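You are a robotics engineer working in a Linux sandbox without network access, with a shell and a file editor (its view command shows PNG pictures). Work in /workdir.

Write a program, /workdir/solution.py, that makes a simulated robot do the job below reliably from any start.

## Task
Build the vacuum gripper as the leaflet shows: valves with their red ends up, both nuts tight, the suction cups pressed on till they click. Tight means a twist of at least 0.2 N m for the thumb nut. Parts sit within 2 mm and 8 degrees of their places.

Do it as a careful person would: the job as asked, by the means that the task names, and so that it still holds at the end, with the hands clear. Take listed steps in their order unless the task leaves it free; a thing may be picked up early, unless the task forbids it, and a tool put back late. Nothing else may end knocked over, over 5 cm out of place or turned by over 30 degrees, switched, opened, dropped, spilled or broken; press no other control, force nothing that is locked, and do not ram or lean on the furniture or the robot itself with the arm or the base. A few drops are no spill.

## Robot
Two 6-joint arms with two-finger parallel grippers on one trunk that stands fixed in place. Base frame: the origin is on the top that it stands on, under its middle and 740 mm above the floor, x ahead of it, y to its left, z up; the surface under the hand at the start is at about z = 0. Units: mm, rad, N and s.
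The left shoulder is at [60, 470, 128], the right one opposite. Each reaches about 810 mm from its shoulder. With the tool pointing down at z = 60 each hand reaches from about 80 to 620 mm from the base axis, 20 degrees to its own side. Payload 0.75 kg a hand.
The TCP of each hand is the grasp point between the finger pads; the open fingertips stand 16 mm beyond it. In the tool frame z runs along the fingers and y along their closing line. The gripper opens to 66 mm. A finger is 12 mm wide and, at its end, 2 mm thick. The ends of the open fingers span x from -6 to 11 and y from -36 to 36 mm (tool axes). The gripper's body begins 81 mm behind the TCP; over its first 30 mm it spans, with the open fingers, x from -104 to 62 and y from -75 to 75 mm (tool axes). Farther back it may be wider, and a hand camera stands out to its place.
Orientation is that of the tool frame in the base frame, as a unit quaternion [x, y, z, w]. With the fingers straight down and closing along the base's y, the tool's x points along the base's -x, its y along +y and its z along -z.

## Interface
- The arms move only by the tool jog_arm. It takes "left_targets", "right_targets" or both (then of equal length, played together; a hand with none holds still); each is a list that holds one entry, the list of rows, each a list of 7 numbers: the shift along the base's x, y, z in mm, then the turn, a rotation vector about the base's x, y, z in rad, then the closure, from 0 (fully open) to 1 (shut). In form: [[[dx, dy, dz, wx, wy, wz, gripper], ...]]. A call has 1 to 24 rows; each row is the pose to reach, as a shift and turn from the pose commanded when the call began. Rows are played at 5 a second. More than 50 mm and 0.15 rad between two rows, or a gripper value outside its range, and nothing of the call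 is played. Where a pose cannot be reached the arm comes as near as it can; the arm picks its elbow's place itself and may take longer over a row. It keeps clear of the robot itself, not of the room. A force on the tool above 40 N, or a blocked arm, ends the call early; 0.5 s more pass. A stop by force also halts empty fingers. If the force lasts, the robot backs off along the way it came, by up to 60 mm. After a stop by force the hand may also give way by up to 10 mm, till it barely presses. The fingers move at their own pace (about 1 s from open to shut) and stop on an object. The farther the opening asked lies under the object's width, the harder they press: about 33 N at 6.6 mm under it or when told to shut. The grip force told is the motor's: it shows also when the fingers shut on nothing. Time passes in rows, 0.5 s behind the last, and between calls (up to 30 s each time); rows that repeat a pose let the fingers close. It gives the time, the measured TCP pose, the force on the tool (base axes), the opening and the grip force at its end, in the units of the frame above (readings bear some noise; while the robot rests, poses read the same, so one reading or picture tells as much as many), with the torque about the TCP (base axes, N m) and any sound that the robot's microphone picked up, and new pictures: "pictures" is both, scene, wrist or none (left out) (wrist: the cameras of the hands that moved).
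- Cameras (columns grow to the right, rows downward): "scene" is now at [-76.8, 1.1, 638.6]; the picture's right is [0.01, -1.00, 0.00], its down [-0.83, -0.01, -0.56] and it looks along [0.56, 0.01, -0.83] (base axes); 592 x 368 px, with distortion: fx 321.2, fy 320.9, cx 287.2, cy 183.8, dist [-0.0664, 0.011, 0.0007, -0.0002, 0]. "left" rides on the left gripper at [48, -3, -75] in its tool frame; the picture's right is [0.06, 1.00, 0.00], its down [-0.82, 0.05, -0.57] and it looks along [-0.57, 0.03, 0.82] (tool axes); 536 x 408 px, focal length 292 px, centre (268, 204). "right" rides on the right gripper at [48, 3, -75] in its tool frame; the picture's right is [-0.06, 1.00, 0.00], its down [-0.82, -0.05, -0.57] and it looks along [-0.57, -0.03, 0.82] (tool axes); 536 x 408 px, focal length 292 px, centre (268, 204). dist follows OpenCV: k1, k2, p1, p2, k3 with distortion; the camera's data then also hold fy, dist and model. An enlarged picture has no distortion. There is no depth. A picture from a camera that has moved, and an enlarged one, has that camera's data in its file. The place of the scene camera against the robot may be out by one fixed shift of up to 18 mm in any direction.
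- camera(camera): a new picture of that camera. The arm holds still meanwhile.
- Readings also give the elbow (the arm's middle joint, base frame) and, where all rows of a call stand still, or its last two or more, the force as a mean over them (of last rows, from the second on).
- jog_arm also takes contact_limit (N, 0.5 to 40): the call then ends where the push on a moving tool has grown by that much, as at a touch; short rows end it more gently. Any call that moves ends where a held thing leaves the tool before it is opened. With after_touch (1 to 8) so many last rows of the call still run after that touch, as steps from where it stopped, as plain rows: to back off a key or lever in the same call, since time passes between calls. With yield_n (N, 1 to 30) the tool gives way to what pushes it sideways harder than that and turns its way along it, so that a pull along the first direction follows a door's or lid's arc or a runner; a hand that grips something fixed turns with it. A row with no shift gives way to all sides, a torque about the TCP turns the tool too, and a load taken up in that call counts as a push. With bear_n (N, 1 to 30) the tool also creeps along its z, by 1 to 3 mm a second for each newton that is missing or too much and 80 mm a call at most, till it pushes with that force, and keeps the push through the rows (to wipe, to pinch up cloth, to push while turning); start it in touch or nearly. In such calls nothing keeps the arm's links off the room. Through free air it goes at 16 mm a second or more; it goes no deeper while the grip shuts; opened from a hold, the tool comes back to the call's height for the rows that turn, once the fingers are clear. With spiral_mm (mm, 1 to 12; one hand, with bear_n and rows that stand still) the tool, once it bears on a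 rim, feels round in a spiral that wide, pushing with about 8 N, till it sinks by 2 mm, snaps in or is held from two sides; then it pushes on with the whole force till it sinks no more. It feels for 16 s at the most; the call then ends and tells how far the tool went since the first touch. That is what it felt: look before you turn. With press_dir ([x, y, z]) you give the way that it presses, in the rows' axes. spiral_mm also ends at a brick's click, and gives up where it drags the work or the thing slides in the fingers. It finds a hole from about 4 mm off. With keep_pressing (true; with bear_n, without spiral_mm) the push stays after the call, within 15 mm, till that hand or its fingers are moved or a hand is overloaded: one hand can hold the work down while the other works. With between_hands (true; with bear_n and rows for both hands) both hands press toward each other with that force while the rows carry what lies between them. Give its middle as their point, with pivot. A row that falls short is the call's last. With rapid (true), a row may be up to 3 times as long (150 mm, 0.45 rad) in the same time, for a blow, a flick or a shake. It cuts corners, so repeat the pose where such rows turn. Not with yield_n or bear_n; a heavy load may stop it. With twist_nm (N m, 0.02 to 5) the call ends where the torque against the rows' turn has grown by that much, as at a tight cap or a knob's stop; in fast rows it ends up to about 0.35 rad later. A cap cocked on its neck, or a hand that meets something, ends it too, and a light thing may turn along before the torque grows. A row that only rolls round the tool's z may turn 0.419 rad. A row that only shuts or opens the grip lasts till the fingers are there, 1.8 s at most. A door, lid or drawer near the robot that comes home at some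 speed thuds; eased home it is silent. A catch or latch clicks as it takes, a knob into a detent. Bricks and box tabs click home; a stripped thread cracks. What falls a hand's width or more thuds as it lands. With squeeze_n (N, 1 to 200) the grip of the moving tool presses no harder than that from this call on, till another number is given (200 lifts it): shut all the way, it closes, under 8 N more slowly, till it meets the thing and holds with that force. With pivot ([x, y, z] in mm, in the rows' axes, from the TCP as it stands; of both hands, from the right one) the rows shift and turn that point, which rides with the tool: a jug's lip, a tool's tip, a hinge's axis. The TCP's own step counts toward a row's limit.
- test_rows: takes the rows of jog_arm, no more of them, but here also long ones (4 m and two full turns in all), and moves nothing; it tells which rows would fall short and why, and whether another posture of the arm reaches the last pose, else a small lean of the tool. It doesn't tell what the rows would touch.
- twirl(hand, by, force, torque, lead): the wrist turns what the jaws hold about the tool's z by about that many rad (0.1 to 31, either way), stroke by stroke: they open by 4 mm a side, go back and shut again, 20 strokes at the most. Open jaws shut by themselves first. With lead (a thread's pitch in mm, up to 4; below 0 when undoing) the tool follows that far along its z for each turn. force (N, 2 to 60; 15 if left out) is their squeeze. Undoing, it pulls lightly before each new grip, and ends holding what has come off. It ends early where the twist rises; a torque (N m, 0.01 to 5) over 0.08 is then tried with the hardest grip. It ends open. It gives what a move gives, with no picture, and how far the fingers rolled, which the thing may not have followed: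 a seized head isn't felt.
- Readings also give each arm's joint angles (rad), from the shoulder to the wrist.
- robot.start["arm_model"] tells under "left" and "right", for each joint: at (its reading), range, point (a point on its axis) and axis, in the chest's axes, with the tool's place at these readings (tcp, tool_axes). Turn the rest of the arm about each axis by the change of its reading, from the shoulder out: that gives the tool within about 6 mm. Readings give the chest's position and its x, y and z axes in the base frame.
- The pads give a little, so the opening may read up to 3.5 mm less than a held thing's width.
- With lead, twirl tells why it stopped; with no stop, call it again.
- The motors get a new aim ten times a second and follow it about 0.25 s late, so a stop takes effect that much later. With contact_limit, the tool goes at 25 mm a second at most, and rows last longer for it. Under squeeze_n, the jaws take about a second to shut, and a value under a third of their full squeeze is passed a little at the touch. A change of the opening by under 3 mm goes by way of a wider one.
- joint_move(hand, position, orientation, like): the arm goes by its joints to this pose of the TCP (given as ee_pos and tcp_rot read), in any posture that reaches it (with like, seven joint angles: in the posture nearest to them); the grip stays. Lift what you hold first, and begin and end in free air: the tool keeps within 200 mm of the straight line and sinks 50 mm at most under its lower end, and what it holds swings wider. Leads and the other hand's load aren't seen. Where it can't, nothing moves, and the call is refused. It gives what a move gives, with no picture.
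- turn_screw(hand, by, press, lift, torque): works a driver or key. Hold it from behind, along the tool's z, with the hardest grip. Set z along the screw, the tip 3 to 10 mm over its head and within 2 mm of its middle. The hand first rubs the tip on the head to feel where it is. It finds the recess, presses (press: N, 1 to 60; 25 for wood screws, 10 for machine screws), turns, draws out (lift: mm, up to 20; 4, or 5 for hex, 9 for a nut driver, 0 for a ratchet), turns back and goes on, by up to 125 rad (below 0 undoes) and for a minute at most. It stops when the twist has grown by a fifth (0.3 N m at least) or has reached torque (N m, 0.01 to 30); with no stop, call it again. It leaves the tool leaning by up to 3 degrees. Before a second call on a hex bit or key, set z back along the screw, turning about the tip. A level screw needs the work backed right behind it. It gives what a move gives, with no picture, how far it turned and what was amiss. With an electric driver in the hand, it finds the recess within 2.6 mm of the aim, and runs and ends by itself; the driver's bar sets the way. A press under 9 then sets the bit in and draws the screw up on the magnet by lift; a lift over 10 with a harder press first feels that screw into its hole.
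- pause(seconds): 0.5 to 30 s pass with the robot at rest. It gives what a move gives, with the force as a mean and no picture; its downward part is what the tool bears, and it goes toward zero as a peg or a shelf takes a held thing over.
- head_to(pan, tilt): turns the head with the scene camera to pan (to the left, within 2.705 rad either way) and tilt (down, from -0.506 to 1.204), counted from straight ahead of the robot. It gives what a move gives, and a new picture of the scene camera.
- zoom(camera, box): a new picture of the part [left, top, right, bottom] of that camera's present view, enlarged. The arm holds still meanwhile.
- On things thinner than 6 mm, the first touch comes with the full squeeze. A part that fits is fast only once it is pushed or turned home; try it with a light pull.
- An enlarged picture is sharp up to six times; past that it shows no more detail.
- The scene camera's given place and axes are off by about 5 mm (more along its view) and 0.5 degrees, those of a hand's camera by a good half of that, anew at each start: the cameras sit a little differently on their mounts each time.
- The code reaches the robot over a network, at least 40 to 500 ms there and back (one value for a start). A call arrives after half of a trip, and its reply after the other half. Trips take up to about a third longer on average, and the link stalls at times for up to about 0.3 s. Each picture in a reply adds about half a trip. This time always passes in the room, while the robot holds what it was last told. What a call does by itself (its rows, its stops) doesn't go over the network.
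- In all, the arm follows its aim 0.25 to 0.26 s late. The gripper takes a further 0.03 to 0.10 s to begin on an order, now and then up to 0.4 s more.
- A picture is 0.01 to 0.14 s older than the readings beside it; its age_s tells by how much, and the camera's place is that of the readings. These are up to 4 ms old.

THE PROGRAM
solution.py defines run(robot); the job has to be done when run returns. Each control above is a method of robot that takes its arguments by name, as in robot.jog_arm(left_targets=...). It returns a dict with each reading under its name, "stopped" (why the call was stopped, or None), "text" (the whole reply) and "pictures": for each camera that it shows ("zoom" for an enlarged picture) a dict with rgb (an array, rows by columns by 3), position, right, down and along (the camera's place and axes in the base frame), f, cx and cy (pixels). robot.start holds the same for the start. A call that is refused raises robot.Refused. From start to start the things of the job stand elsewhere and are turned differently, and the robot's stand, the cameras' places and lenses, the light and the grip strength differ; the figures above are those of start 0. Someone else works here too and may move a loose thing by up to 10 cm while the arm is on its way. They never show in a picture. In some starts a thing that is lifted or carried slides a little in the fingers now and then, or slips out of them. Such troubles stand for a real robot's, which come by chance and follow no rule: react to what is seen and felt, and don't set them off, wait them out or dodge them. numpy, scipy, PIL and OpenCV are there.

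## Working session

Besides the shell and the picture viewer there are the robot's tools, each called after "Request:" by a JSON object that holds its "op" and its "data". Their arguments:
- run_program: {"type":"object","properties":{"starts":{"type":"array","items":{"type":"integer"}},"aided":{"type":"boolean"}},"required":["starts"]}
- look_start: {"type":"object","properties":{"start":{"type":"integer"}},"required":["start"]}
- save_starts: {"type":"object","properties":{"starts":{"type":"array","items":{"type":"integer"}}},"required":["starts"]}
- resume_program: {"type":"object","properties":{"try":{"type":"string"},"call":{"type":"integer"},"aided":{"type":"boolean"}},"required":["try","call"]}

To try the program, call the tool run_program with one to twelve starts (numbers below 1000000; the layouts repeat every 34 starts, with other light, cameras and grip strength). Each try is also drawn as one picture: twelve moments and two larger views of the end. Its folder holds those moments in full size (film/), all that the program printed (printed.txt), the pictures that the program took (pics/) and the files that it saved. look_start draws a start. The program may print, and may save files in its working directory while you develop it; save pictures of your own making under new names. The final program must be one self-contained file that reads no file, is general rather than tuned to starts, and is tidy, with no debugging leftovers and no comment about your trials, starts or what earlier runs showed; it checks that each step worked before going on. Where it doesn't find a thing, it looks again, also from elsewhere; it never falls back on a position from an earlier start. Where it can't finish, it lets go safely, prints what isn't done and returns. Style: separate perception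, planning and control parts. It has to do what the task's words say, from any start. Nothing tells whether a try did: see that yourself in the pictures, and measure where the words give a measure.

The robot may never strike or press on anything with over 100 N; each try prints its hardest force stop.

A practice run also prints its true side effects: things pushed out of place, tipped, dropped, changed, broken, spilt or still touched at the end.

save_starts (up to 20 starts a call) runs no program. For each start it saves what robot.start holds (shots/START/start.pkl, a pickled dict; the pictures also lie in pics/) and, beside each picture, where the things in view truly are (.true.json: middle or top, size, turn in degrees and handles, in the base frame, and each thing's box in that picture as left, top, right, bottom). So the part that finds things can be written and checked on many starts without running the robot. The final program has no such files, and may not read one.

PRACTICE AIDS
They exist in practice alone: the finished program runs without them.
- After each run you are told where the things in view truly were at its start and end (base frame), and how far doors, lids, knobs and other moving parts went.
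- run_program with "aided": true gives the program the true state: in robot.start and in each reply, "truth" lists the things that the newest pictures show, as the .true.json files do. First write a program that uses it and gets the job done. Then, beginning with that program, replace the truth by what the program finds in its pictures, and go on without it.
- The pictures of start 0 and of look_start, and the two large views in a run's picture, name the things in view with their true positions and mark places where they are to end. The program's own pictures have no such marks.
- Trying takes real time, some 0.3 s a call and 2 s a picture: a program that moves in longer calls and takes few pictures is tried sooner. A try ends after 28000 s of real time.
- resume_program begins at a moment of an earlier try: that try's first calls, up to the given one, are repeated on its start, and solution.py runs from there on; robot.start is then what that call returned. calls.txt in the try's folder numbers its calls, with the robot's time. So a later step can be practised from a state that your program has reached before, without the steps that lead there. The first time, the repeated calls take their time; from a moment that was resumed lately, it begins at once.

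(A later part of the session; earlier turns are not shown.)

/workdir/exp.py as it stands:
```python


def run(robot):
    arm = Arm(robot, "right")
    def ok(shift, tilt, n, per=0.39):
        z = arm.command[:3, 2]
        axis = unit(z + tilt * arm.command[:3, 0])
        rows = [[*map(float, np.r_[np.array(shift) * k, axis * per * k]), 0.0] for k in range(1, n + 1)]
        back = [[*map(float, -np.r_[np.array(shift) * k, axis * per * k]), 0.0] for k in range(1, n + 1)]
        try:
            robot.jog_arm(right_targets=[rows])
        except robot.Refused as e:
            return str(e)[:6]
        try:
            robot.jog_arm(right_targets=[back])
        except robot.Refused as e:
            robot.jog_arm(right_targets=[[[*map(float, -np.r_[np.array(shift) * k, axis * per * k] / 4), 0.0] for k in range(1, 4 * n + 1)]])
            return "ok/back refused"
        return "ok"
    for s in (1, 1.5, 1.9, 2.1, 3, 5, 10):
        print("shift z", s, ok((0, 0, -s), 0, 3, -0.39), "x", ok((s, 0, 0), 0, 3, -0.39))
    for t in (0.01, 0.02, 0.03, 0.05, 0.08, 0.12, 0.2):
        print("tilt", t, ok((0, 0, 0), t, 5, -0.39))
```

```bash
cd /workdir && wc -l src/* && cat build.sh
```

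```text
   234 src/a_geometry.py
   108 src/b1_robot.py
   167 src/b2_parts.py
   144 src/b3_layout.py
   195 src/c1_vision.py
   530 src/c2_finding.py
    88 src/c3_calibration.py
   413 src/d_planning.py
   401 src/e_control.py
   358 src/f_job.py
  2638 total
#!/bin/bash
# dev build: src + harness + lib + exp.py
cd /workdir; cat src/*.py tools/harness.py ${1:-exp.py} > solution.py; python -m py_compile solution.py
```

```bash
cd /workdir && cat src/a_geometry* src/b1_robot* src/b2_parts* src/b3_layout*
```

```text
"""Builds the vacuum gripper of the leaflet with two arms.

The file has four parts: geometry and part models, perception, planning and control.
Lengths are in mm and angles in rad; a pose is a 4 x 4 matrix.
"""
import copy
import itertools
from dataclasses import dataclass
from functools import cached_property, partial

import cv2
import numpy as np
from scipy.optimize import least_squares, linear_sum_assignment
from scipy.spatial import ConvexHull
from scipy.spatial.transform import Rotation

cv2.setNumThreads(1)

# ======================================================================================
# Geometry
# ======================================================================================

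UP = np.array([0.0, 0.0, 1.0])


def pose_of(position=(0, 0, 0), turn=(0, 0, 0)):
    """Pose from a position and either a rotation vector or a rotation matrix."""
    turn = np.asarray(turn, float)
    pose = np.eye(4)
    pose[:3, :3] = turn if turn.ndim == 2 else cv2.Rodrigues(turn)[0]
    pose[:3, 3] = position
    return pose


def about_z(angle):
    c, s = np.cos(angle), np.sin(angle)
    return np.array([[c, -s, 0], [s, c, 0], [0, 0, 1]])


def about_y(angle):
    c, s = np.cos(angle), np.sin(angle)
    return np.array([[c, 0, s], [0, 1, 0], [-s, 0, c]])


def upright(x, y, z=0.0, yaw=0.0):
    return pose_of((x, y, z), (0, 0, yaw))


def inverse(pose):
    return pose_of(-pose[:3, 3] @ pose[:3, :3], pose[:3, :3].T)


def carry(pose, points):
    return np.asarray(points, float) @ pose[:3, :3].T + pose[:3, 3]


def shifted(pose, shift):
    return pose_of(shift) @ pose


def turn_about(point, turn):
    return pose_of(point, turn) @ pose_of(-np.asarray(point, float))


def turn_vector(matrix):
    return Rotation.from_matrix(matrix[:3, :3]).as_rotvec()


def difference(pose, origin):
    """Shift and turn, in the common frame, that lead from origin to pose."""
    return np.r_[pose[:3, 3] - origin[:3, 3], turn_vector(pose[:3, :3] @ origin[:3, :3].T)]


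def motion_map(pose):
    """Takes a small shift and turn of a body, in its own frame, into the frame of its pose."""
    turn, lever = pose[:3, :3], np.cross(np.eye(3), pose[:3, 3])
    return np.block([[turn, lever @ turn], [np.zeros((3, 3)), turn]])


def yaw_of(pose):
    return float(np.arctan2(pose[1, 0], pose[0, 0]))


def lean_of(pose):
    return float(np.arccos(np.clip(pose[2, 2], -1, 1)))


def levelled(pose, z=0.0):
    return upright(pose[0, 3], pose[1, 3], z, yaw_of(pose))


def between(start, end, share):
    change = share * difference(end, start)
    return pose_of(start[:3, 3] + change[:3], pose_of(turn=change[3:])[:3, :3] @ start[:3, :3])


def wrap(angle, period=2 * np.pi):
    return (angle + period / 2) % period - period / 2


def unit(vectors):
    return vectors / np.maximum(np.linalg.norm(vectors, axis=-1, keepdims=True), 1e-9)


def length(vector):
    return float(np.linalg.norm(vector))


def ring(x, y, z, radius, count=32):
    angle = np.arange(count) * 2 * np.pi / count
    return np.c_[x + radius * np.cos(angle), y + radius * np.sin(angle), np.full(count, z)]


def rectangle(x, y, z, width, depth):
    corners = ((-1, -1), (1, -1), (1, 1), (-1, 1))
    return np.array([(x + i * width / 2, y + j * depth / 2, z) for i, j in corners])


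def block(x, y, width, depth, low, high):
    return np.r_[rectangle(x, y, low, width, depth), rectangle(x, y, high, width, depth)]


def turned(profile, x=0.0, y=0.0, count=32):
    """Corners of a convex body of revolution with the given (radius, height) profile."""
    return np.concatenate([ring(x, y, z, radius, count) for radius, z in profile])


def ahead_of(corners, z):
    """Corners of the piece of a convex body that lies beyond z."""
    front, back = corners[corners[:, 2] > z], corners[corners[:, 2] <= z, None]
    cuts = back + (front - back) * (z - back[..., 2:]) / (front - back)[..., 2:]
    return np.r_[front, cuts.reshape(-1, 3)]


def along_loop(corners, spacing):
    """Evenly spaced points on a closed polygon, and the polygon's direction at each."""
    sides = np.roll(corners, -1, axis=0) - corners
    ends = np.cumsum(np.linalg.norm(sides, axis=1))
    count = max(12, int(ends[-1] / spacing))
    way = (np.arange(count) + 0.5) * ends[-1] / count
    side = np.searchsorted(ends, way)
    direction = unit(sides[side])
    return corners[side] + sides[side] - direction * (ends[side] - way)[:, None], direction


def surface_points(corners, spacing):
    """Points on the edges and across the faces of a convex body."""
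    points = []
    for triangle in ConvexHull(corners).simplices:
        for start, end in itertools.combinations(corners[triangle], 2):
            points.append(np.linspace(start, end, int(length(end - start) / spacing) + 2))
    points = np.concatenate(points)
    return points[np.unique(np.round(points / spacing * 2), axis=0, return_index=True)[1]]


class Solid:
    """A convex body, given by its corners."""

    def __init__(self, corners):
        self.corners = np.asarray(corners, float)
        self.middle = self.corners.mean(axis=0)
        self.radius = np.linalg.norm(self.corners - self.middle, axis=1).max()

    @cached_property
    def planes(self):
        return np.unique(ConvexHull(self.corners).equations.round(4), axis=0)

    def distance(self, points):
        """Signed distance of the points from the body; a little short beside its edges."""
        return (points @ self.planes[:, :3].T + self.planes[:, 3]).max(axis=1)

    def hides(self, points, eye, margin):
        """Which points the body, grown by the margin, hides from the eye."""
        sight = unit(points - eye)
        hidden = np.linalg.norm(np.cross(sight, self.middle - eye), axis=1) < self.radius + 1
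        start = points[hidden] @ self.planes[:, :3].T + self.planes[:, 3] - margin
        rate = (eye - points[hidden]) @ self.planes[:, :3].T
        crossing = -start / np.where(abs(rate) < 1e-9, 1e-9, rate)
        enter = np.where(rate < -1e-9, crossing, 0).max(axis=1)
        leave = np.where(rate < -1e-9, 1, crossing).min(axis=1)
        hidden[hidden] = np.maximum(enter, 0) < np.minimum(leave, 1)
        return hidden


class Shape:
    """A body as a camera sees it.

    Its contour is the joint outline of the convex `solids` and the closed edges in `loops`.
    The convex `bulk` gives no contour, but hides what lies behind it. `holes` are the edges
    of dark holes that show from above.
    """

    def __init__(self, solids=(), loops=(), bulk=(), holes=(), spacing=1.0):
        self.outlined = [Solid(corners) for corners in solids]
        self.solids = self.outlined + [Solid(corners) for corners in bulk]
        self.spacing = spacing
        self.edges = [along_loop(loop, spacing) for loop in loops]
        self.holes = [along_loop(loop, spacing) for loop in holes]
        self.corners = np.concatenate([solid.corners for solid in self.solids])

    @cached_property
    def skin(self):
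        """Points on the convex hull of the whole."""
        return surface_points(self.corners, 8.0 if np.ptp(self.corners) < 100 else 14.0)

    def among(self, bodies):
        """The same shape, partly hidden by convex bodies with the given corners."""
        shape = copy.copy(self)
        shape.solids = self.solids + [Solid(corners) for corners in bodies]
        return shape

    def contour(self, view):
        """Points and directions of the contour, if the body has the pose `view` in the
        camera's frame. An outline runs clockwise in the picture."""
        eye = inverse(view)[:3, 3]
        pieces = self.edges + [self._outline(solid, view, eye) for solid in self.outlined]
        points, tangents = (np.concatenate(column) for column in zip(*pieces))
        seen = carry(view, points)[:, 2] > 10
        for solid in self.solids:
            seen &= ~solid.hides(points, eye, -0.3)
        pieces = [(points[seen], tangents[seen])]
        pieces += [hole for hole in self.holes if unit(eye - hole[0][0])[2] > 0.5]
        return tuple(np.concatenate(column) for column in zip(*pieces))

    def _outline(self, solid, view, eye):
        local = carry(view, solid.corners)
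        flat = (1000 * local[:, :2] / np.maximum(local[:, 2:], 1)).astype(np.float32)
        hull = cv2.convexHull(flat, returnPoints=False)[:, 0]
        points, tangents = along_loop(solid.corners[hull], self.spacing)
        free = np.ones(len(points), bool)
        for other in self.outlined:
            if other is not solid and length(other.middle - solid.middle) < 25:
                free &= ~other.hides(2 * points - eye, eye, 0.1)
        return points[free], tangents[free]


# ======================================================================================
# Models of the robot and of the parts
# ======================================================================================

JOINTS = [0, 1, 3, 4, 5, 6]


class Kinematics:
    """An arm of waist, shoulder, elbow and a three-axis wrist, as its motors read it.
    With all joints at zero it points straight up; the rolls count anticlockwise."""

    def __init__(self, model, tcp):
        points = np.array(model["point"], float)[JOINTS] + tcp - model["tcp"]
        axes = np.array(model["axis"], float)[JOINTS]
        self.shoulder, elbow, wrist = points[1], points[2], points[4]
        self.upper, self.fore = length(elbow - self.shoulder), length(wrist - elbow)
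        self.hand = length(tcp - wrist)
        self.signs = np.sign([axes[0, 2], 1, 1, axes[3] @ (wrist - elbow), 1,
                              axes[5] @ (tcp - wrist)])
        self.limits = np.sort(np.array(model["range"])[JOINTS] * self.signs[:, None])
        joints = self.from_reading(model["at"])
        upper = about_z(-joints[0]) @ (elbow - self.shoulder)
        self.bend = np.arctan2(upper[0], upper[2]) - joints[1]

    def from_reading(self, reading):
        return np.array(reading, float)[JOINTS] * self.signs

    def links(self, joints):
        """The tool's pose, and each joint's axis and a point on it."""
        waist = about_z(joints[0])
        elbow = self.shoulder + self.upper * waist @ about_y(joints[1] + self.bend)[:, 2]
        forearm = waist @ about_y(joints[1] + joints[2]) @ about_z(joints[3])
        wrist = elbow + self.fore * forearm[:, 2]
        hand = forearm @ about_y(joints[4]) @ about_z(joints[5])
        axes = np.array([UP, waist[:, 1], waist[:, 1], forearm[:, 2], forearm[:, 1], hand[:, 2]])
        points = np.array([self.shoulder, self.shoulder, elbow, wrist, wrist, wrist])
        return pose_of(wrist + self.hand * hand[:, 2], hand), axes, points

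    def forward(self, joints):
        return self.links(joints)[0]

    def jacobian(self, joints):
        pose, axes, points = self.links(joints)
        return np.r_[np.cross(axes, pose[:3, 3] - points).T, axes.T]

    def weight_torques(self, joints):
        """What the arm's own weight puts on each joint, in N m."""
        pose, axes, points = self.links(joints)
        masses = ((0.4 * points[1] + 0.6 * points[2], 0.8, 2),
                  (0.5 * points[2] + 0.5 * points[4], 0.7, 4),
                  (0.5 * points[4] + 0.5 * pose[:3, 3] - 8 * pose[:3, 0], 0.9, 6))
        levers = sum(mass * (place - points) * (np.arange(6) < borne_by)[:, None]
                     for place, mass, borne_by in masses)
        return 9.81e-3 * (axes[:, 1] * levers[:, 0] - axes[:, 0] * levers[:, 1])

    def solve(self, pose):
        """The joints for a pose, with the elbow up and the wrist bent down; None if too far."""
        reach = pose[:3, 3] - self.hand * pose[:3, 2] - self.shoulder
        cosine = (reach @ reach - self.upper ** 2 - self.fore ** 2) / (2 * self.upper * self.fore)
        if abs(cosine) > 1:
            return None
        fold = np.arccos(cosine)
        waist = np.arctan2(reach[1], reach[0])
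        rise = np.arctan2(np.hypot(*reach[:2]), reach[2]) - np.arctan2(
            self.fore * np.sin(fold), self.upper + self.fore * cosine)
        rest = (about_z(waist) @ about_y(rise + fold)).T @ pose[:3, :3]
        return np.array([waist, rise - self.bend, fold + self.bend,
                         np.arctan2(rest[1, 2], rest[0, 2]), np.arccos(np.clip(rest[2, 2], -1, 1)),
                         np.arctan2(rest[2, 1], -rest[2, 0])])


FINGERTIP = 16.0
PAD_MIDDLE = 2.5        # along the tool's x
FULL_OPENING = 66.0


def finger_corners(side, opening, sections):
    """Corners of a finger from (z, x from, x to, inner y, outer y) sections, in tool axes."""
    return np.array([(x, side * (opening / 2 + y), z) for z, *span in sections
                     for x in span[:2] for y in span[2:]])


def finger_ends(opening):
    sections = ((FINGERTIP, -1.7, 8.3, 0, 1.8), (-30, -18.7, 15.3, 4.8, 27.2))
    return [finger_corners(side, opening, sections) for side in (-1, 1)]


def whole_fingers(opening):
    ends = (FINGERTIP, -1.7, 8.3, 0, 1.8), (-30, -18.7, 15.3, 0, 27.2)
    roots = ends[1], (-45, -25, 22, 0, 50), (-81, -38, 23, 0, 50)
    return [finger_corners(side, opening, sections) for side in (-1, 1) for sections in (ends, roots)]


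HAND_BODY = (block(-5, 0, 66, 150, -111, -81), block(-66, 0, 76, 50, -111, -81),
             block(-95, 0, 90, 50, -180, -100), block(0, 0, 90, 90, -200, -111),
             block(45, 0, 34, 34, -111, -72))


def trunk_shape(shoulders):
    """The post that bears the head, and the feet of the arms."""
    bulk = [turned([(49, 0), (49, 45)], count=12), turned([(42, 45), (31, 105)], count=12),
            np.r_[ring(0, 0, 105, 19, 12), ring(-105, 0, 500, 19, 12)]]
    for x, y, _ in shoulders:
        bulk += [turned([(105, 0), (105, 20)], x, y, 8), turned([(70, 0), (70, 170)], x, y, 12),
                 block(x - 130, y, 150, 130, 0, 80)]
    return Shape(bulk=bulk)


# A part's frame has its origin in the middle of its underside. The housing's x points from the
# filter's pocket to the ejector's, and its y to the air fitting.
LENGTH, WIDTH = 240.0, 120.0
RIM_LEVEL, FLOOR_LEVEL, POCKET_LEVEL, STUD_LEVEL = 30.0, 16.0, 6.0, 47.0
GASKET_THICKNESS, PLATE_THICKNESS, STAND_HEIGHT = 3.0, 6.0, 14.0
CORNER_PORTS = [(x, y) for x in (-68, 68) for y in (-32, 32)]
MIDDLE_PORTS = [(0, -32), (0, 32)]
PORTS = CORNER_PORTS + MIDDLE_PORTS
STUDS = [(-105, 0), (105, 0)]
FILTER_POCKET, EJECTOR_POCKET = (-38, 0), (38, 0)
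AIR_FITTING = block(38, 70, 16, 20, 6, 24)


def housing_shape():
    loops = [rectangle(0, 0, z, LENGTH, WIDTH) for z in (0, RIM_LEVEL)]
    loops += [rectangle(0, 0, z, 182.2, 104.2) for z in (FLOOR_LEVEL, RIM_LEVEL)]
    loops += [ring(*port, FLOOR_LEVEL, 8.0) for port in PORTS]
    loops += [ring(*FILTER_POCKET, FLOOR_LEVEL, 13.05),
              rectangle(*EJECTOR_POCKET, FLOOR_LEVEL, 19.3, 33.2)]
    bulk = [block(0, 0, LENGTH, WIDTH, 0, FLOOR_LEVEL), AIR_FITTING]
    bulk += [block(x, 0, 28.9, WIDTH, 0, RIM_LEVEL) for x in (-105.55, 105.55)]
    bulk += [block(0, y, LENGTH, 7.9, 0, RIM_LEVEL) for y in (-56.05, 56.05)]
    bulk += [turned([(4, RIM_LEVEL), (4, STUD_LEVEL)], *stud, 12) for stud in STUDS]
    return Shape(loops=loops, bulk=bulk, spacing=3.0)


def gasket_shape():
    top = GASKET_THICKNESS
    loops = [rectangle(0, 0, top, LENGTH, WIDTH)] + [ring(*port, top, 9.0) for port in PORTS]
    loops += [ring(*stud, top, 4.75) for stud in STUDS]
    loops += [rectangle(x, 0, top, 46, 36) for x in (-33, 33)]
    bulk = [block(0, y, LENGTH, 42, 0, top) for y in (-39, 39)]
    bulk += [block(x, 0, width, 36, 0, top) for x, width in ((-88, 64), (0, 20), (88, 64))]
    return Shape(loops=loops, bulk=bulk, spacing=3.0)


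def plate_shape():
    top = PLATE_THICKNESS
    solids = [np.r_[block(0, 0, 20.5, 16.5, top, top + 18),
                    block(0, 0, 22, 16.5, top + 0.7, top + 17.3),
                    block(0, 0, 20.5, 18, top + 0.7, top + 17.3)]]
    for ports, base, radius in ((CORNER_PORTS, 9.5, 5.1), (MIDDLE_PORTS, 8.0, 3.5)):
        hexagon = turned([(base, top), (base, top + 3)], count=6)[:, [1, 0, 2]]
        nipple = [(radius, top + 3), (radius, top + 10.4), (radius - 1.8, top + 12.2)]
        for x, y in ports:
            solids += [hexagon + (x, y, 0), turned(nipple, x, y, 12)]
    loops = [rectangle(0, 0, top, LENGTH, WIDTH)] + [ring(*stud, top, 4.8) for stud in STUDS]
    return Shape(solids, loops, [block(0, 0, LENGTH, WIDTH, 0, top)], spacing=3.0)


def stand_shape():
    """The board with two rails on which the gasket and the plate are laid out."""
    bulk = [block(0, 0, 200, 100, 0, 3)] + [block(x, 0, 10, 100, 3, STAND_HEIGHT) for x in (-88, 88)]
    return Shape(loops=[corners[4:] for corners in bulk], bulk=bulk, spacing=3.0)


def cup_shape(lip, bellows, collar, height, folds, hollow):
    solids = [turned([(collar, height - 10), (lip, height - 1), (lip - 1, height)])]
    solids += [turned([(bellows - 3, z - 2.5), (bellows, z - 0.5), (bellows, z + 0.5),
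                       (bellows - 3, z + 2.5)]) for z in folds]
    return Shape(solids, bulk=[turned([(collar, 0), (collar, folds[0] - 2.5)], count=16)],
                 holes=[ring(0, 0, height - hollow, 2.45)])


def ejector_shape():
    body = np.r_[rectangle(0, 0, 0, 15.4, 29.4), block(0, 0, 18, 32, 1.3, 22)]
    return Shape([body], holes=[ring(0, y, 22, 4.2) for y in (-8.3, 8.3)])


def valve_shape():
    body = turned([(6, 0), (7.5, 1.4), (7.5, 21.6), (7.1, 22)])
    return Shape([body], holes=[ring(0, 0, 22, 2.55)])


def discs(radius, low, high, ys=(0,)):
    return Shape([turned([(radius, low), (radius, high)], 0, y, 16) for y in ys])


@dataclass
class Marker:
    """An end of a part that has a colour of its own, and the body that hides it from behind."""
    colour: str
    shape: Shape
    body: Shape

    def is_behind(self, eye):
        marker, body = (abs(eye[2] - shape.corners[:, 2].mean()) for shape in (self.shape, self.body))
        return body < marker


@dataclass(eq=False)
class Kind:
    """A kind of part, how it looks and how it is held."""
    name: str
    shape: Shape
    height: float
    colour: str = None
    marker: Marker = None
    tint: tuple = None          # weights of red, green and blue that set it off from the bench
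    grain: float = 0.4          # how far its edges stray from the model, in pixels
    widths: tuple = ()          # between the fingers, closing along its x and along its y
    grip_depth: float = 10.0    # how far the fingertips reach below its top
    squeeze: float = 200.0      # N
    lying: float = np.pi / 2    # how far it leans when it lies on its side
    waist: float = None         # the height at which it is taken when it lies
    collar: float = None        # the width of its foot, if that is narrower
    is_round: bool = True
    is_reversible: bool = False     # the same either way up
    has_thin_rim: bool = False  # held by it, it can tip toward a finger

    @property
    def rests(self):
        """How far it can lean when it is left to itself."""
        return (0, self.lying, np.pi)[:3 - self.is_reversible]


WARM, COLD, DARK = (0.5, 0, -0.5), (-0.5, 0, 0.5), (-0.33, -0.33, -0.33)
HOUSING = Kind("housing", housing_shape(), RIM_LEVEL, is_round=False)
STAND = Kind("stand", stand_shape(), STAND_HEIGHT, "wood", is_round=False)
GASKET = Kind("gasket", gasket_shape(), GASKET_THICKNESS, "green", widths=(20,), grip_depth=9,
              squeeze=15, is_round=False, has_thin_rim=True)
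PLATE = Kind("cup plate", plate_shape(), 24, "yellow", widths=(22, 18), grip_depth=14,
             is_round=False)
EJECTOR = Kind("ejector", ejector_shape(), 22, "orange",
               Marker("dark", discs(4.2, 21.5, 22, (-8.3, 8.3)), ejector_shape()),
               WARM, widths=(18, 32), waist=13, is_round=False)
FILTER = Kind("filter", Shape([turned([(10.9, 0), (12.4, 1.5), (12.4, 20.5), (10.9, 22)])]), 22,
              "pale", tint=(1, 0, -0.8), widths=(24.8,), waist=11, is_reversible=True)
VALVE = Kind("valve", valve_shape(), 22, "reddish, brass, olive",
             Marker("red", discs(7.5, 18.5, 22), discs(7.5, 0, 18.5)), WARM, widths=(15,), waist=13)
NUT = Kind("thumb nut", Shape([turned([(12.5, 8), (13.5, 9), (13.5, 18.5), (12, 20)]),
                               turned([(8.5, 0), (8.5, 8)], count=16)]),
           20, "black", Marker("brass", discs(8.5, 0, 8), discs(13.5, 8, 20)), DARK, grain=1.5,
           widths=(27,), grip_depth=12, waist=13)
LARGE_CUP = Kind("large cup", cup_shape(20.9, 15.9, 10, 36, (15.5, 23.5), 7.5), 36, "blue",
                 tint=COLD, widths=(41.8,), grip_depth=6.5, lying=1.3, waist=35, collar=20,
                 has_thin_rim=True)
SMALL_CUP = Kind("small cup", cup_shape(15.8, 12, 8, 32, (15, 21.6), 6), 32, "yellow",
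                 tint=WARM, widths=(31.6,), grip_depth=6.5, lying=1.33, waist=31, collar=16,
                 has_thin_rim=True)
CUPS = (LARGE_CUP, SMALL_CUP)
SMALL_KINDS = (*CUPS, EJECTOR, NUT, FILTER, VALVE)      # the easiest to tell apart first


@dataclass(eq=False)
class Seat:
    """A part's place in the housing's frame. It first meets the assembly `entry` above that."""
    kind: Kind
    pose: np.ndarray
    entry: float


PLATE_LEVEL = RIM_LEVEL + GASKET_THICKNESS
PLATE_TOP = PLATE_LEVEL + PLATE_THICKNESS

# The seats in the order of the leaflet's steps.
SEATS = [Seat(kind, upright(x, y, z), entry) for kind, places, z, entry in (
    (EJECTOR, [EJECTOR_POCKET], POCKET_LEVEL, FLOOR_LEVEL - POCKET_LEVEL),
    (FILTER, [FILTER_POCKET], POCKET_LEVEL, FLOOR_LEVEL - POCKET_LEVEL),
    (VALVE, PORTS, POCKET_LEVEL, FLOOR_LEVEL - POCKET_LEVEL),
    (GASKET, [(0, 0)], RIM_LEVEL, STUD_LEVEL - RIM_LEVEL),
    (PLATE, [(0, 0)], PLATE_LEVEL, STUD_LEVEL - PLATE_LEVEL),
    (NUT, STUDS, PLATE_TOP, STUD_LEVEL - PLATE_TOP),
    (LARGE_CUP, CORNER_PORTS, PLATE_TOP + 3, 9.0),
    (SMALL_CUP, MIDDLE_PORTS, PLATE_TOP + 3, 9.0)) for x, y in places]


@dataclass(eq=False)
class Part:
    """A part, where it was last seen and how surely."""
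    kind: Kind
    pose: np.ndarray
    score: float = 1.0
    seen_closely: bool = False

    @property
    def middle(self):
        return carry(self.pose, (0, 0, self.kind.height / 2))

    @property
    def foot(self):
        """The height of its lowest point."""
        return carry(self.pose, self.kind.shape.corners)[:, 2].min()

    @property
    def rest(self):
        lean = lean_of(self.pose)
        return "upright" if lean < 0.7 else "lying" if lean < 2.3 else "upside down"

    @property
    def is_level(self):
        return abs(self.pose[2, 2]) > 0.99

    @property
    def is_astray(self):
        """Whether it does anything but stand on the bench, or a large one on its stand."""
        return lean_of(self.pose) > 0.15 or self.pose[2, 3] > (5 if self.kind in SMALL_KINDS else 22)

    def is_near(self, other):
        return self.kind is other.kind and length((self.middle - other.middle)[:2]) < 12


COLLISION = 100.0   # the cost of touching something


class Obstacles:
    """The bodies that a hand has to keep off, or may graze by `leeway`."""
    ENOUGH = 20.0

    def __init__(self, shapes, parts, leeway=0.0):
        self.leeway = leeway
        self.bodies = [(solid, np.eye(4)) for shape in shapes for solid in shape.solids]
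        self.bodies += [(solid, inverse(part.pose)) for part in parts
                        for solid in part.kind.shape.solids]
        self.middles = [(solid.middle - to_body[:3, 3]) @ to_body[:3, :3]
                        for solid, to_body in self.bodies]

    def gaps(self, points):
        """How far the points stay from the bench and from each body that is near."""
        gaps = [points[:, 2].min() + 0.5]
        low, high = points.min(axis=0), points.max(axis=0)
        for (solid, to_body), middle in zip(self.bodies, self.middles):
            reach = solid.radius + self.ENOUGH
            if (middle > low - reach).all() and (middle < high + reach).all():
                near = points[np.square(points - middle).sum(axis=1) < reach ** 2]
                if len(near):
                    gaps.append(solid.distance(carry(to_body, near)).min())
        return np.minimum(gaps, self.ENOUGH)

    def crowding(self, points):
        gaps = self.gaps(points)
        return float(0.03 * (self.ENOUGH - gaps).sum() + 0.6 * np.maximum(6 - gaps, 0).sum()
                     + COLLISION * (gaps[0] < 0.3 or gaps.min() < 0.3 - self.leeway))

    def distances(self, points):
        return np.min([solid.distance(carry(to_body, points)) for solid, to_body in self.bodies],
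                      axis=0)


class Relief:
    """The height of what stands on each square millimetre of the bench. Of bodies that overlap,
    the last counts."""
    CORNER, SIZE = np.array([-200, -800]), np.array([1100, 1600])

    def __init__(self, bodies):
        self.heights = np.zeros(self.SIZE[::-1], np.float32)
        for corners in bodies:
            outline = cv2.convexHull(np.round(corners[:, :2] - self.CORNER).astype(np.int32))
            cv2.fillConvexPoly(self.heights, outline, float(corners[:, 2].max()))

    def supports(self, points):
        """How far each set of points would have to rise to rest on top."""
        index = np.round(points[..., :2] - self.CORNER).astype(int).clip(0, self.SIZE - 1)
        return (self.heights[index[..., 1], index[..., 0]] - points[..., 2]).max(axis=-1)


class Layout:
    """What is known to be where."""

    def __init__(self, trunk):
        self.trunk = trunk
        self.furniture, self.stands, self.loose = [], [], []
        self.assembly = None    # the housing's pose
        self.filled = []        # the seats that hold their parts
        self.failed_grips = []  # the tool's poses at which a part couldn't be taken
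        self.leeway = 0.0       # granted to the hands where a part is hemmed in

    @property
    def built(self):
        if self.assembly is None:
            return []
        return [Part(HOUSING, self.assembly)] + [Part(seat.kind, self.assembly @ seat.pose)
                                                 for seat in self.filled]

    @property
    def large_parts(self):
        return [part for part in self.loose + self.built if part.kind not in SMALL_KINDS]

    @property
    def top(self):
        """The uppermost of housing, gasket and plate in the assembly, as a seat."""
        layers = [seat for seat in self.filled if seat.kind not in SMALL_KINDS]
        return layers[-1] if layers else Seat(HOUSING, np.eye(4), 0.0)

    @property
    def exposed(self):
        """The small parts that show on top of the assembly."""
        seats = itertools.takewhile(lambda seat: seat.kind in SMALL_KINDS, reversed(self.filled))
        return [Part(seat.kind, self.assembly @ seat.pose) for seat in seats]

    def open_seats(self, kind=None):
        return [seat for seat in SEATS if seat not in self.filled and kind in (None, seat.kind)]

    def obstacles(self, but=None):
        stands = self.stands if but is None or but.kind in SMALL_KINDS else []
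        return Obstacles([self.trunk] + self.furniture + stands,
                         [part for part in self.loose + self.built
                          if but is None or not part.is_near(but)], self.leeway)

    def bodies(self):
        """The corners of the convex bodies that a small part can rest on or hide behind."""
        return [solid.corners for stand in self.stands for solid in stand.solids] + [
            carry(part.pose, solid.corners) for part in self.large_parts + self.exposed
            for solid in part.kind.shape.solids]

    def relief(self):
        pockets = [carry(self.assembly @ seat.pose, seat.kind.shape.corners * (1.2, 1.2, 0))
                   for seat in self.open_seats() if seat.pose[2, 3] < FLOOR_LEVEL]
        return Relief(sorted(self.bodies(), key=lambda corners: corners[:, 2].max()) + pockets)
```

```bash
cd /workdir && cat src/c1_vision* src/c3_calibration*
```

```text
# ======================================================================================
# Perception
# ======================================================================================

BENCH_TONE = np.array([-0.18, 0.12])

# Tests on the logarithms of red over green, blue over green, and brightness over the bench's.
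COLOURS = {
    "red": lambda r, b, v: (r > 0.45) & (b > -0.5),
    "reddish": lambda r, b, v: (r > 0.3) & (b > -0.5),
    "olive": lambda r, b, v: (r > -0.15) & (r < 0.16) & (b < -0.15) & (b > -1.1) & (v < -0.2),
    "orange": lambda r, b, v: (r > 0.36) & (r < 0.8) & (b < 0.2 - r),
    "yellow": lambda r, b, v: (r < 0.4) & (b < -0.65),
    "brass": lambda r, b, v: (r < 0.38) & (b < -0.5) & (b > -0.98),
    "green": lambda r, b, v: (r < -0.35) & (b < -0.12),
    "blue": lambda r, b, v: (r < -0.3) & (b > 0.33),
    "wood": lambda r, b, v: (r > 0.12) & (r < 0.4) & (b < -0.2) & (b > -0.65),
    "pale": lambda r, b, v: (r - b > -0.17) & (r - b < 0.25) & (v > -0.6),
    "white": lambda r, b, v: (r - b > -0.17) & (r - b < 0.25) & (v > 0.03),
    "black": lambda r, b, v: (v < -0.8) & (r - b > -0.26) & (r - b < 0.3) & (abs(r) < 0.3),
    "dark": lambda r, b, v: (v < -0.55) & (r - b < 1.0),
    "bench": lambda r, b, v: (abs(r + 0.19) < 0.11) & (abs(b - 0.13) < 0.1) & (v > -0.6),
}


def tones_of(rgb):
    """Logarithms of red over green, of blue over green and of the green itself."""
    red, green, blue = cv2.split(np.log(rgb + 4))
    return red - green, blue - green, green


class Picture:
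    """An undistorted picture with its camera's pose as the robot reads it.
    `tone` is the bench's colour in this camera; without it, the picture has to show mostly bench.
    """

    def __init__(self, data, tone=None):
        self.rgb = np.asarray(data["rgb"], np.uint8)
        self.f = float(data["f"])
        self.centre = np.array([data["cx"], data["cy"]], float)
        self.size = np.array(self.rgb.shape[1::-1])
        axes = np.array([data["right"], data["down"], data["along"]], float).T
        self.read_pose = pose_of(data["position"], Rotation.from_matrix(axes).as_matrix())
        self.pose = self.read_pose
        self.covered = np.zeros(self.rgb.shape[:2], np.uint8)
        self.smooth = cv2.GaussianBlur(self.rgb.astype(np.float32), (0, 0), 0.9)
        self.tone = self._commonest_tone() if tone is None else tone
        self.shades = self._shades()

    def _commonest_tone(self):
        r, b, green = tones_of(self.smooth[::3, ::3])
        tones = np.dstack([r, b])[(green > np.log(75)) & (b > r) & (r > -0.35) & (b < 0.3)]
        counts, rs, bs = np.histogram2d(*tones.T, np.arange(-0.4, 0.4, 0.02))
        row, column = cv2.minMaxLoc(cv2.GaussianBlur(counts, (0, 0), 1.0))[3][::-1]
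        near = abs(tones - (rs[row] + 0.01, bs[column] + 0.01)).max(axis=1) < 0.05
        return np.median(tones[near], axis=0)

    def _shades(self):
        """What the colour tests take, with the camera's cast and exposure taken out."""
        r, b, green = tones_of(self.smooth)
        bench = (np.hypot(r - self.tone[0], b - self.tone[1]) < 0.05) & (green > np.log(75))
        level = np.median(green[bench]) if bench.mean() > 0.08 else np.log(145)
        r, b = (tone + float(cast) for tone, cast in zip((r, b), BENCH_TONE - self.tone))
        return r, b, np.maximum(np.maximum(r, b), 0) + green - float(level + BENCH_TONE[1])

    def colour(self, names):
        """Where the picture has one of the colours, which are set apart by commas."""
        return np.any([COLOURS[name](*self.shades) for name in names.split(", ")],
                      axis=0).astype(np.uint8)

    def view_of(self, pose):
        return inverse(self.pose) @ pose

    def cover(self, shape, pose, margin=2):
        """Leaves out of all later searches what the shape hides."""
        self.covered = self.covered | self.mask_of(shape, self.view_of(pose), margin)

    def project(self, local):
        return self.centre + self.f * local[..., :2] / np.maximum(local[..., 2:], 1.0)

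    def pixel(self, points):
        return self.project(carry(inverse(self.pose), points))

    def on_level(self, pixels, z):
        """Where the rays through the pixels meet the height z."""
        flat = (np.asarray(pixels, float) - self.centre) / self.f
        rays = np.concatenate([flat, np.ones_like(flat[..., :1])], axis=-1) @ self.pose[:3, :3].T
        return self.pose[:3, 3] + rays * (z - self.pose[2, 3]) / np.minimum(rays[..., 2:], -0.05)

    def mask_of(self, shape, view, margin=0):
        """The pixels that a shape with the pose `view` in the camera's frame takes up."""
        mask = np.zeros_like(self.covered)
        for solid in shape.solids:
            corners = ahead_of(carry(view, solid.corners), 10.0)
            if not len(corners):
                continue
            hull = cv2.convexHull(self.project(corners).astype(np.int32))
            cv2.fillConvexPoly(mask, hull, 1)
            if margin:
                cv2.polylines(mask, [hull], True, 1, 2 * int(margin))
        return mask

    def shows(self, pixels, border=3):
        inside = ((pixels > border) & (pixels < self.size - border)).all(axis=-1)
        index = pixels.astype(int).clip(0, self.size - 1)
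        return inside & (self.covered[index[..., 1], index[..., 0]] == 0)

    def sample(self, image, pixels):
        at = (pixels - 0.5).astype(np.float32)
        return cv2.remap(image, at[..., 0], at[..., 1], cv2.INTER_LINEAR,
                         borderMode=cv2.BORDER_REPLICATE)

    def contrast(self, tint):
        """The picture as one weighted sum of its colours, or whole if no tint is given."""
        return self.smooth if tint is None else self.smooth @ np.float32(tint)


@dataclass
class Fit:
    """A shape's pose in a camera's frame, and how well the picture bears it out."""
    view: np.ndarray
    matched: int
    visible: int
    information: np.ndarray

    @property
    def share(self):
        return self.matched / max(self.visible, 1)

    @property
    def merit(self):
        return self.matched * self.share


def projected_contour(picture, shape, view):
    points, tangents = shape.contour(view)
    pixels = picture.project(carry(view, points))
    direction = unit(picture.project(carry(view, points + 0.1 * tangents)) - pixels)
    return points, pixels, np.c_[direction[:, 1], -direction[:, 0]]


def nearest_edges(picture, image, pixels, normals, reach):
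    """Offset along each normal to the clearest edge within reach, and its strength.
    In a one-channel image only edges that fall along the normal count."""
    steps = np.arange(-reach - 1, reach + 1.01, 0.5)
    line = pixels[:, None] + steps[:, None] * normals[:, None]
    aside = 1.5 * np.c_[-normals[:, 1], normals[:, 0]][:, None]
    profile = sum(picture.sample(image, line + k * aside) for k in (-1, 0, 1)) / 3
    slope = profile[:, :-2] - profile[:, 2:]
    if slope.ndim == 3:
        slope = 100 * np.linalg.norm(slope, axis=2) / (np.median(profile.mean(2), 1)[:, None] + 20)
    steps = steps[1:-1]
    peak = (slope[:, 1:-1] >= slope[:, :-2]) & (slope[:, 1:-1] >= slope[:, 2:])
    favour = np.exp(-0.8 * (steps[1:-1] / reach) ** 2)
    best = np.where(peak, slope[:, 1:-1] * favour, -1).argmax(axis=1)
    rows = np.arange(len(best))
    before, at, after = (slope[rows, best + k] for k in range(3))
    fine = np.clip(0.5 * (before - after) / np.minimum(before - 2 * at + after, -1e-6), -1, 1)
    return steps[best + 1] + 0.5 * fine, np.where(peak[rows, best], at, 0)


def fit_shape(picture, shape, view, spread, reach, tint=None, grain=0.4, frame=None):
    """Moves a shape from the pose `view` until its contour lies on the picture's edges, which
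    may be `reach` pixels away. `spread` says how far it may shift along, and turn about, the
    axes of `frame` or else its own."""
    image, prior = picture.contrast(tint), view
    own = np.eye(4) if frame is None else inverse(picture.view_of(frame)) @ view
    stiffness = motion_map(own) / np.array(spread)[:, None]
    stiffness = stiffness.T @ stiffness
    fit = Fit(view, 0, 0, stiffness)
    for span in np.geomspace(reach, 2.0, 8):
        points, pixels, normals = projected_contour(picture, shape, view)
        shown = picture.shows(pixels)
        if shown.sum() < 8:
            return Fit(view, 0, int(shown.sum()), stiffness)
        points, pixels, normals = points[shown], pixels[shown], normals[shown]
        offsets, strength = nearest_edges(picture, image, pixels, normals, span)
        usable = (strength > 2.0) & picture.shows(pixels + offsets[:, None] * normals)
        local = carry(view, points)
        pull = np.c_[normals, -(normals * local[:, :2]).sum(1) / local[:, 2]] / local[:, 2:]
        pull = picture.f * pull @ view[:3, :3]
        jacobian = np.c_[pull, np.cross(points, pull)]
        away = difference(inverse(prior) @ view, np.eye(4))
        scale = max(span / 4, grain)
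        step = np.zeros(6)
        for width in (3 * scale, 2 * scale, scale, scale):
            weight = usable / (1 + ((offsets - jacobian @ step) / width) ** 2) / (3 * scale) ** 2
            information = jacobian.T @ (jacobian * weight[:, None]) + stiffness
            step = np.linalg.solve(information, jacobian.T @ (weight * offsets) - stiffness @ away)
        view = view @ pose_of(step[:3], step[3:])
        matched = usable & (abs(offsets - jacobian @ step) < 2 * grain)
        fit = Fit(view, int(matched.sum()), len(points), information)
    return fit


class ArmModel:
    """Where the hand and its camera truly are at given joint readings.

    `errors` holds, in units of their likely size, the joints' offsets, their give under the
    arm's weight, and the shift and turn of the camera on its mount.
    """
    LIKELY = np.r_[[0.03] * 6, 0.003, 0.003, 0.02, 0.02, [3.0] * 3, [0.005] * 3]

    def __init__(self, kinematics, read_mount):
        self.kinematics = kinematics
        self.read_mount = read_mount
        self.errors = np.zeros(len(self.LIKELY))
        self.fingers_at = None

    def joint_errors(self, joints):
        errors = self.errors * self.LIKELY
        return errors[:6] + np.r_[0, errors[6:10], 0] * self.kinematics.weight_torques(joints)

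    @property
    def mount(self):
        """The camera's pose on the last link."""
        errors = (self.errors * self.LIKELY)[10:]
        return pose_of(self.read_mount[:3, 3] + errors[:3],
                       pose_of(turn=errors[3:])[:3, :3] @ self.read_mount[:3, :3])

    @property
    def finger_shift(self):
        """The grasp point on the last link, as the camera shows it."""
        return np.zeros(3) if self.fingers_at is None else carry(self.mount, self.fingers_at)

    def last_link(self, joints):
        return self.kinematics.forward(joints + self.joint_errors(joints))

    def camera(self, joints):
        return self.last_link(joints) @ self.mount

    def tool(self, joints):
        return self.last_link(joints) @ pose_of(self.finger_shift)

    def joints_for(self, tool):
        """The readings at which the tool has the given pose; None if it is out of reach."""
        true = self.kinematics.solve(tool @ pose_of(-self.finger_shift))
        return None if true is None else true - self.joint_errors(true - self.joint_errors(true))


def find_fingers(picture, model, opening):
    """Where the grasp point lies in the hand camera's frame; None if the fingers are unclear."""
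    view = inverse(model.mount) @ pose_of(model.finger_shift)
    shape = Shape(finger_ends(opening))
    picture = copy.copy(picture)
    picture.covered = np.zeros_like(picture.covered)
    picture.covered[int(picture.project(carry(view, (0, 0, -18)))[1]):] = 1
    spread = np.array([5, 5, 5, 1e-4, 1e-4, 1e-4])
    for reach in (8, 4):
        fit = fit_shape(picture, shape, view, spread, reach, DARK, 0.6)
        view = fit.view
    return view[:3, 3] if fit.share > 0.4 else None


def whitening(fit, camera):
    """Weights for the shift and turn by which a camera pose misses the one that a fit gives."""
    to_camera = motion_map(shifted(camera @ fit.view, -camera[:3, 3]))
    scatter = to_camera @ np.linalg.inv(fit.information) @ to_camera.T
    return np.linalg.cholesky(np.linalg.inv(scatter + np.diag([0.4] * 3 + [0.002] * 3) ** 2)).T


def calibrate(models, sightings, housing):
    """Sets the arms' errors from sightings (model, joints, fit) of the housing, and gives the
    housing's pose. `housing` is where the scene camera puts it."""
    weights = [whitening(fit, model.camera(joints)) for model, joints, fit in sightings]

    def housing_at(values):
        return upright(*(housing[:2, 3] + 12 * values[:2]), 0, yaw_of(housing) + 0.02 * values[2])

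    def misses(values):
        for model, errors in zip(models, np.split(values[3:], len(models))):
            model.errors = errors
        pose = housing_at(values)
        return np.concatenate([values] + [
            weight @ difference(model.camera(joints), pose @ inverse(fit.view))
            for (model, joints, fit), weight in zip(sightings, weights)])

    start = np.concatenate([np.zeros(3)] + [model.errors for model in models])
    values = least_squares(misses, start, loss="soft_l1", f_scale=3.0, max_nfev=12).x
    misses(values)
    return housing_at(values)
```

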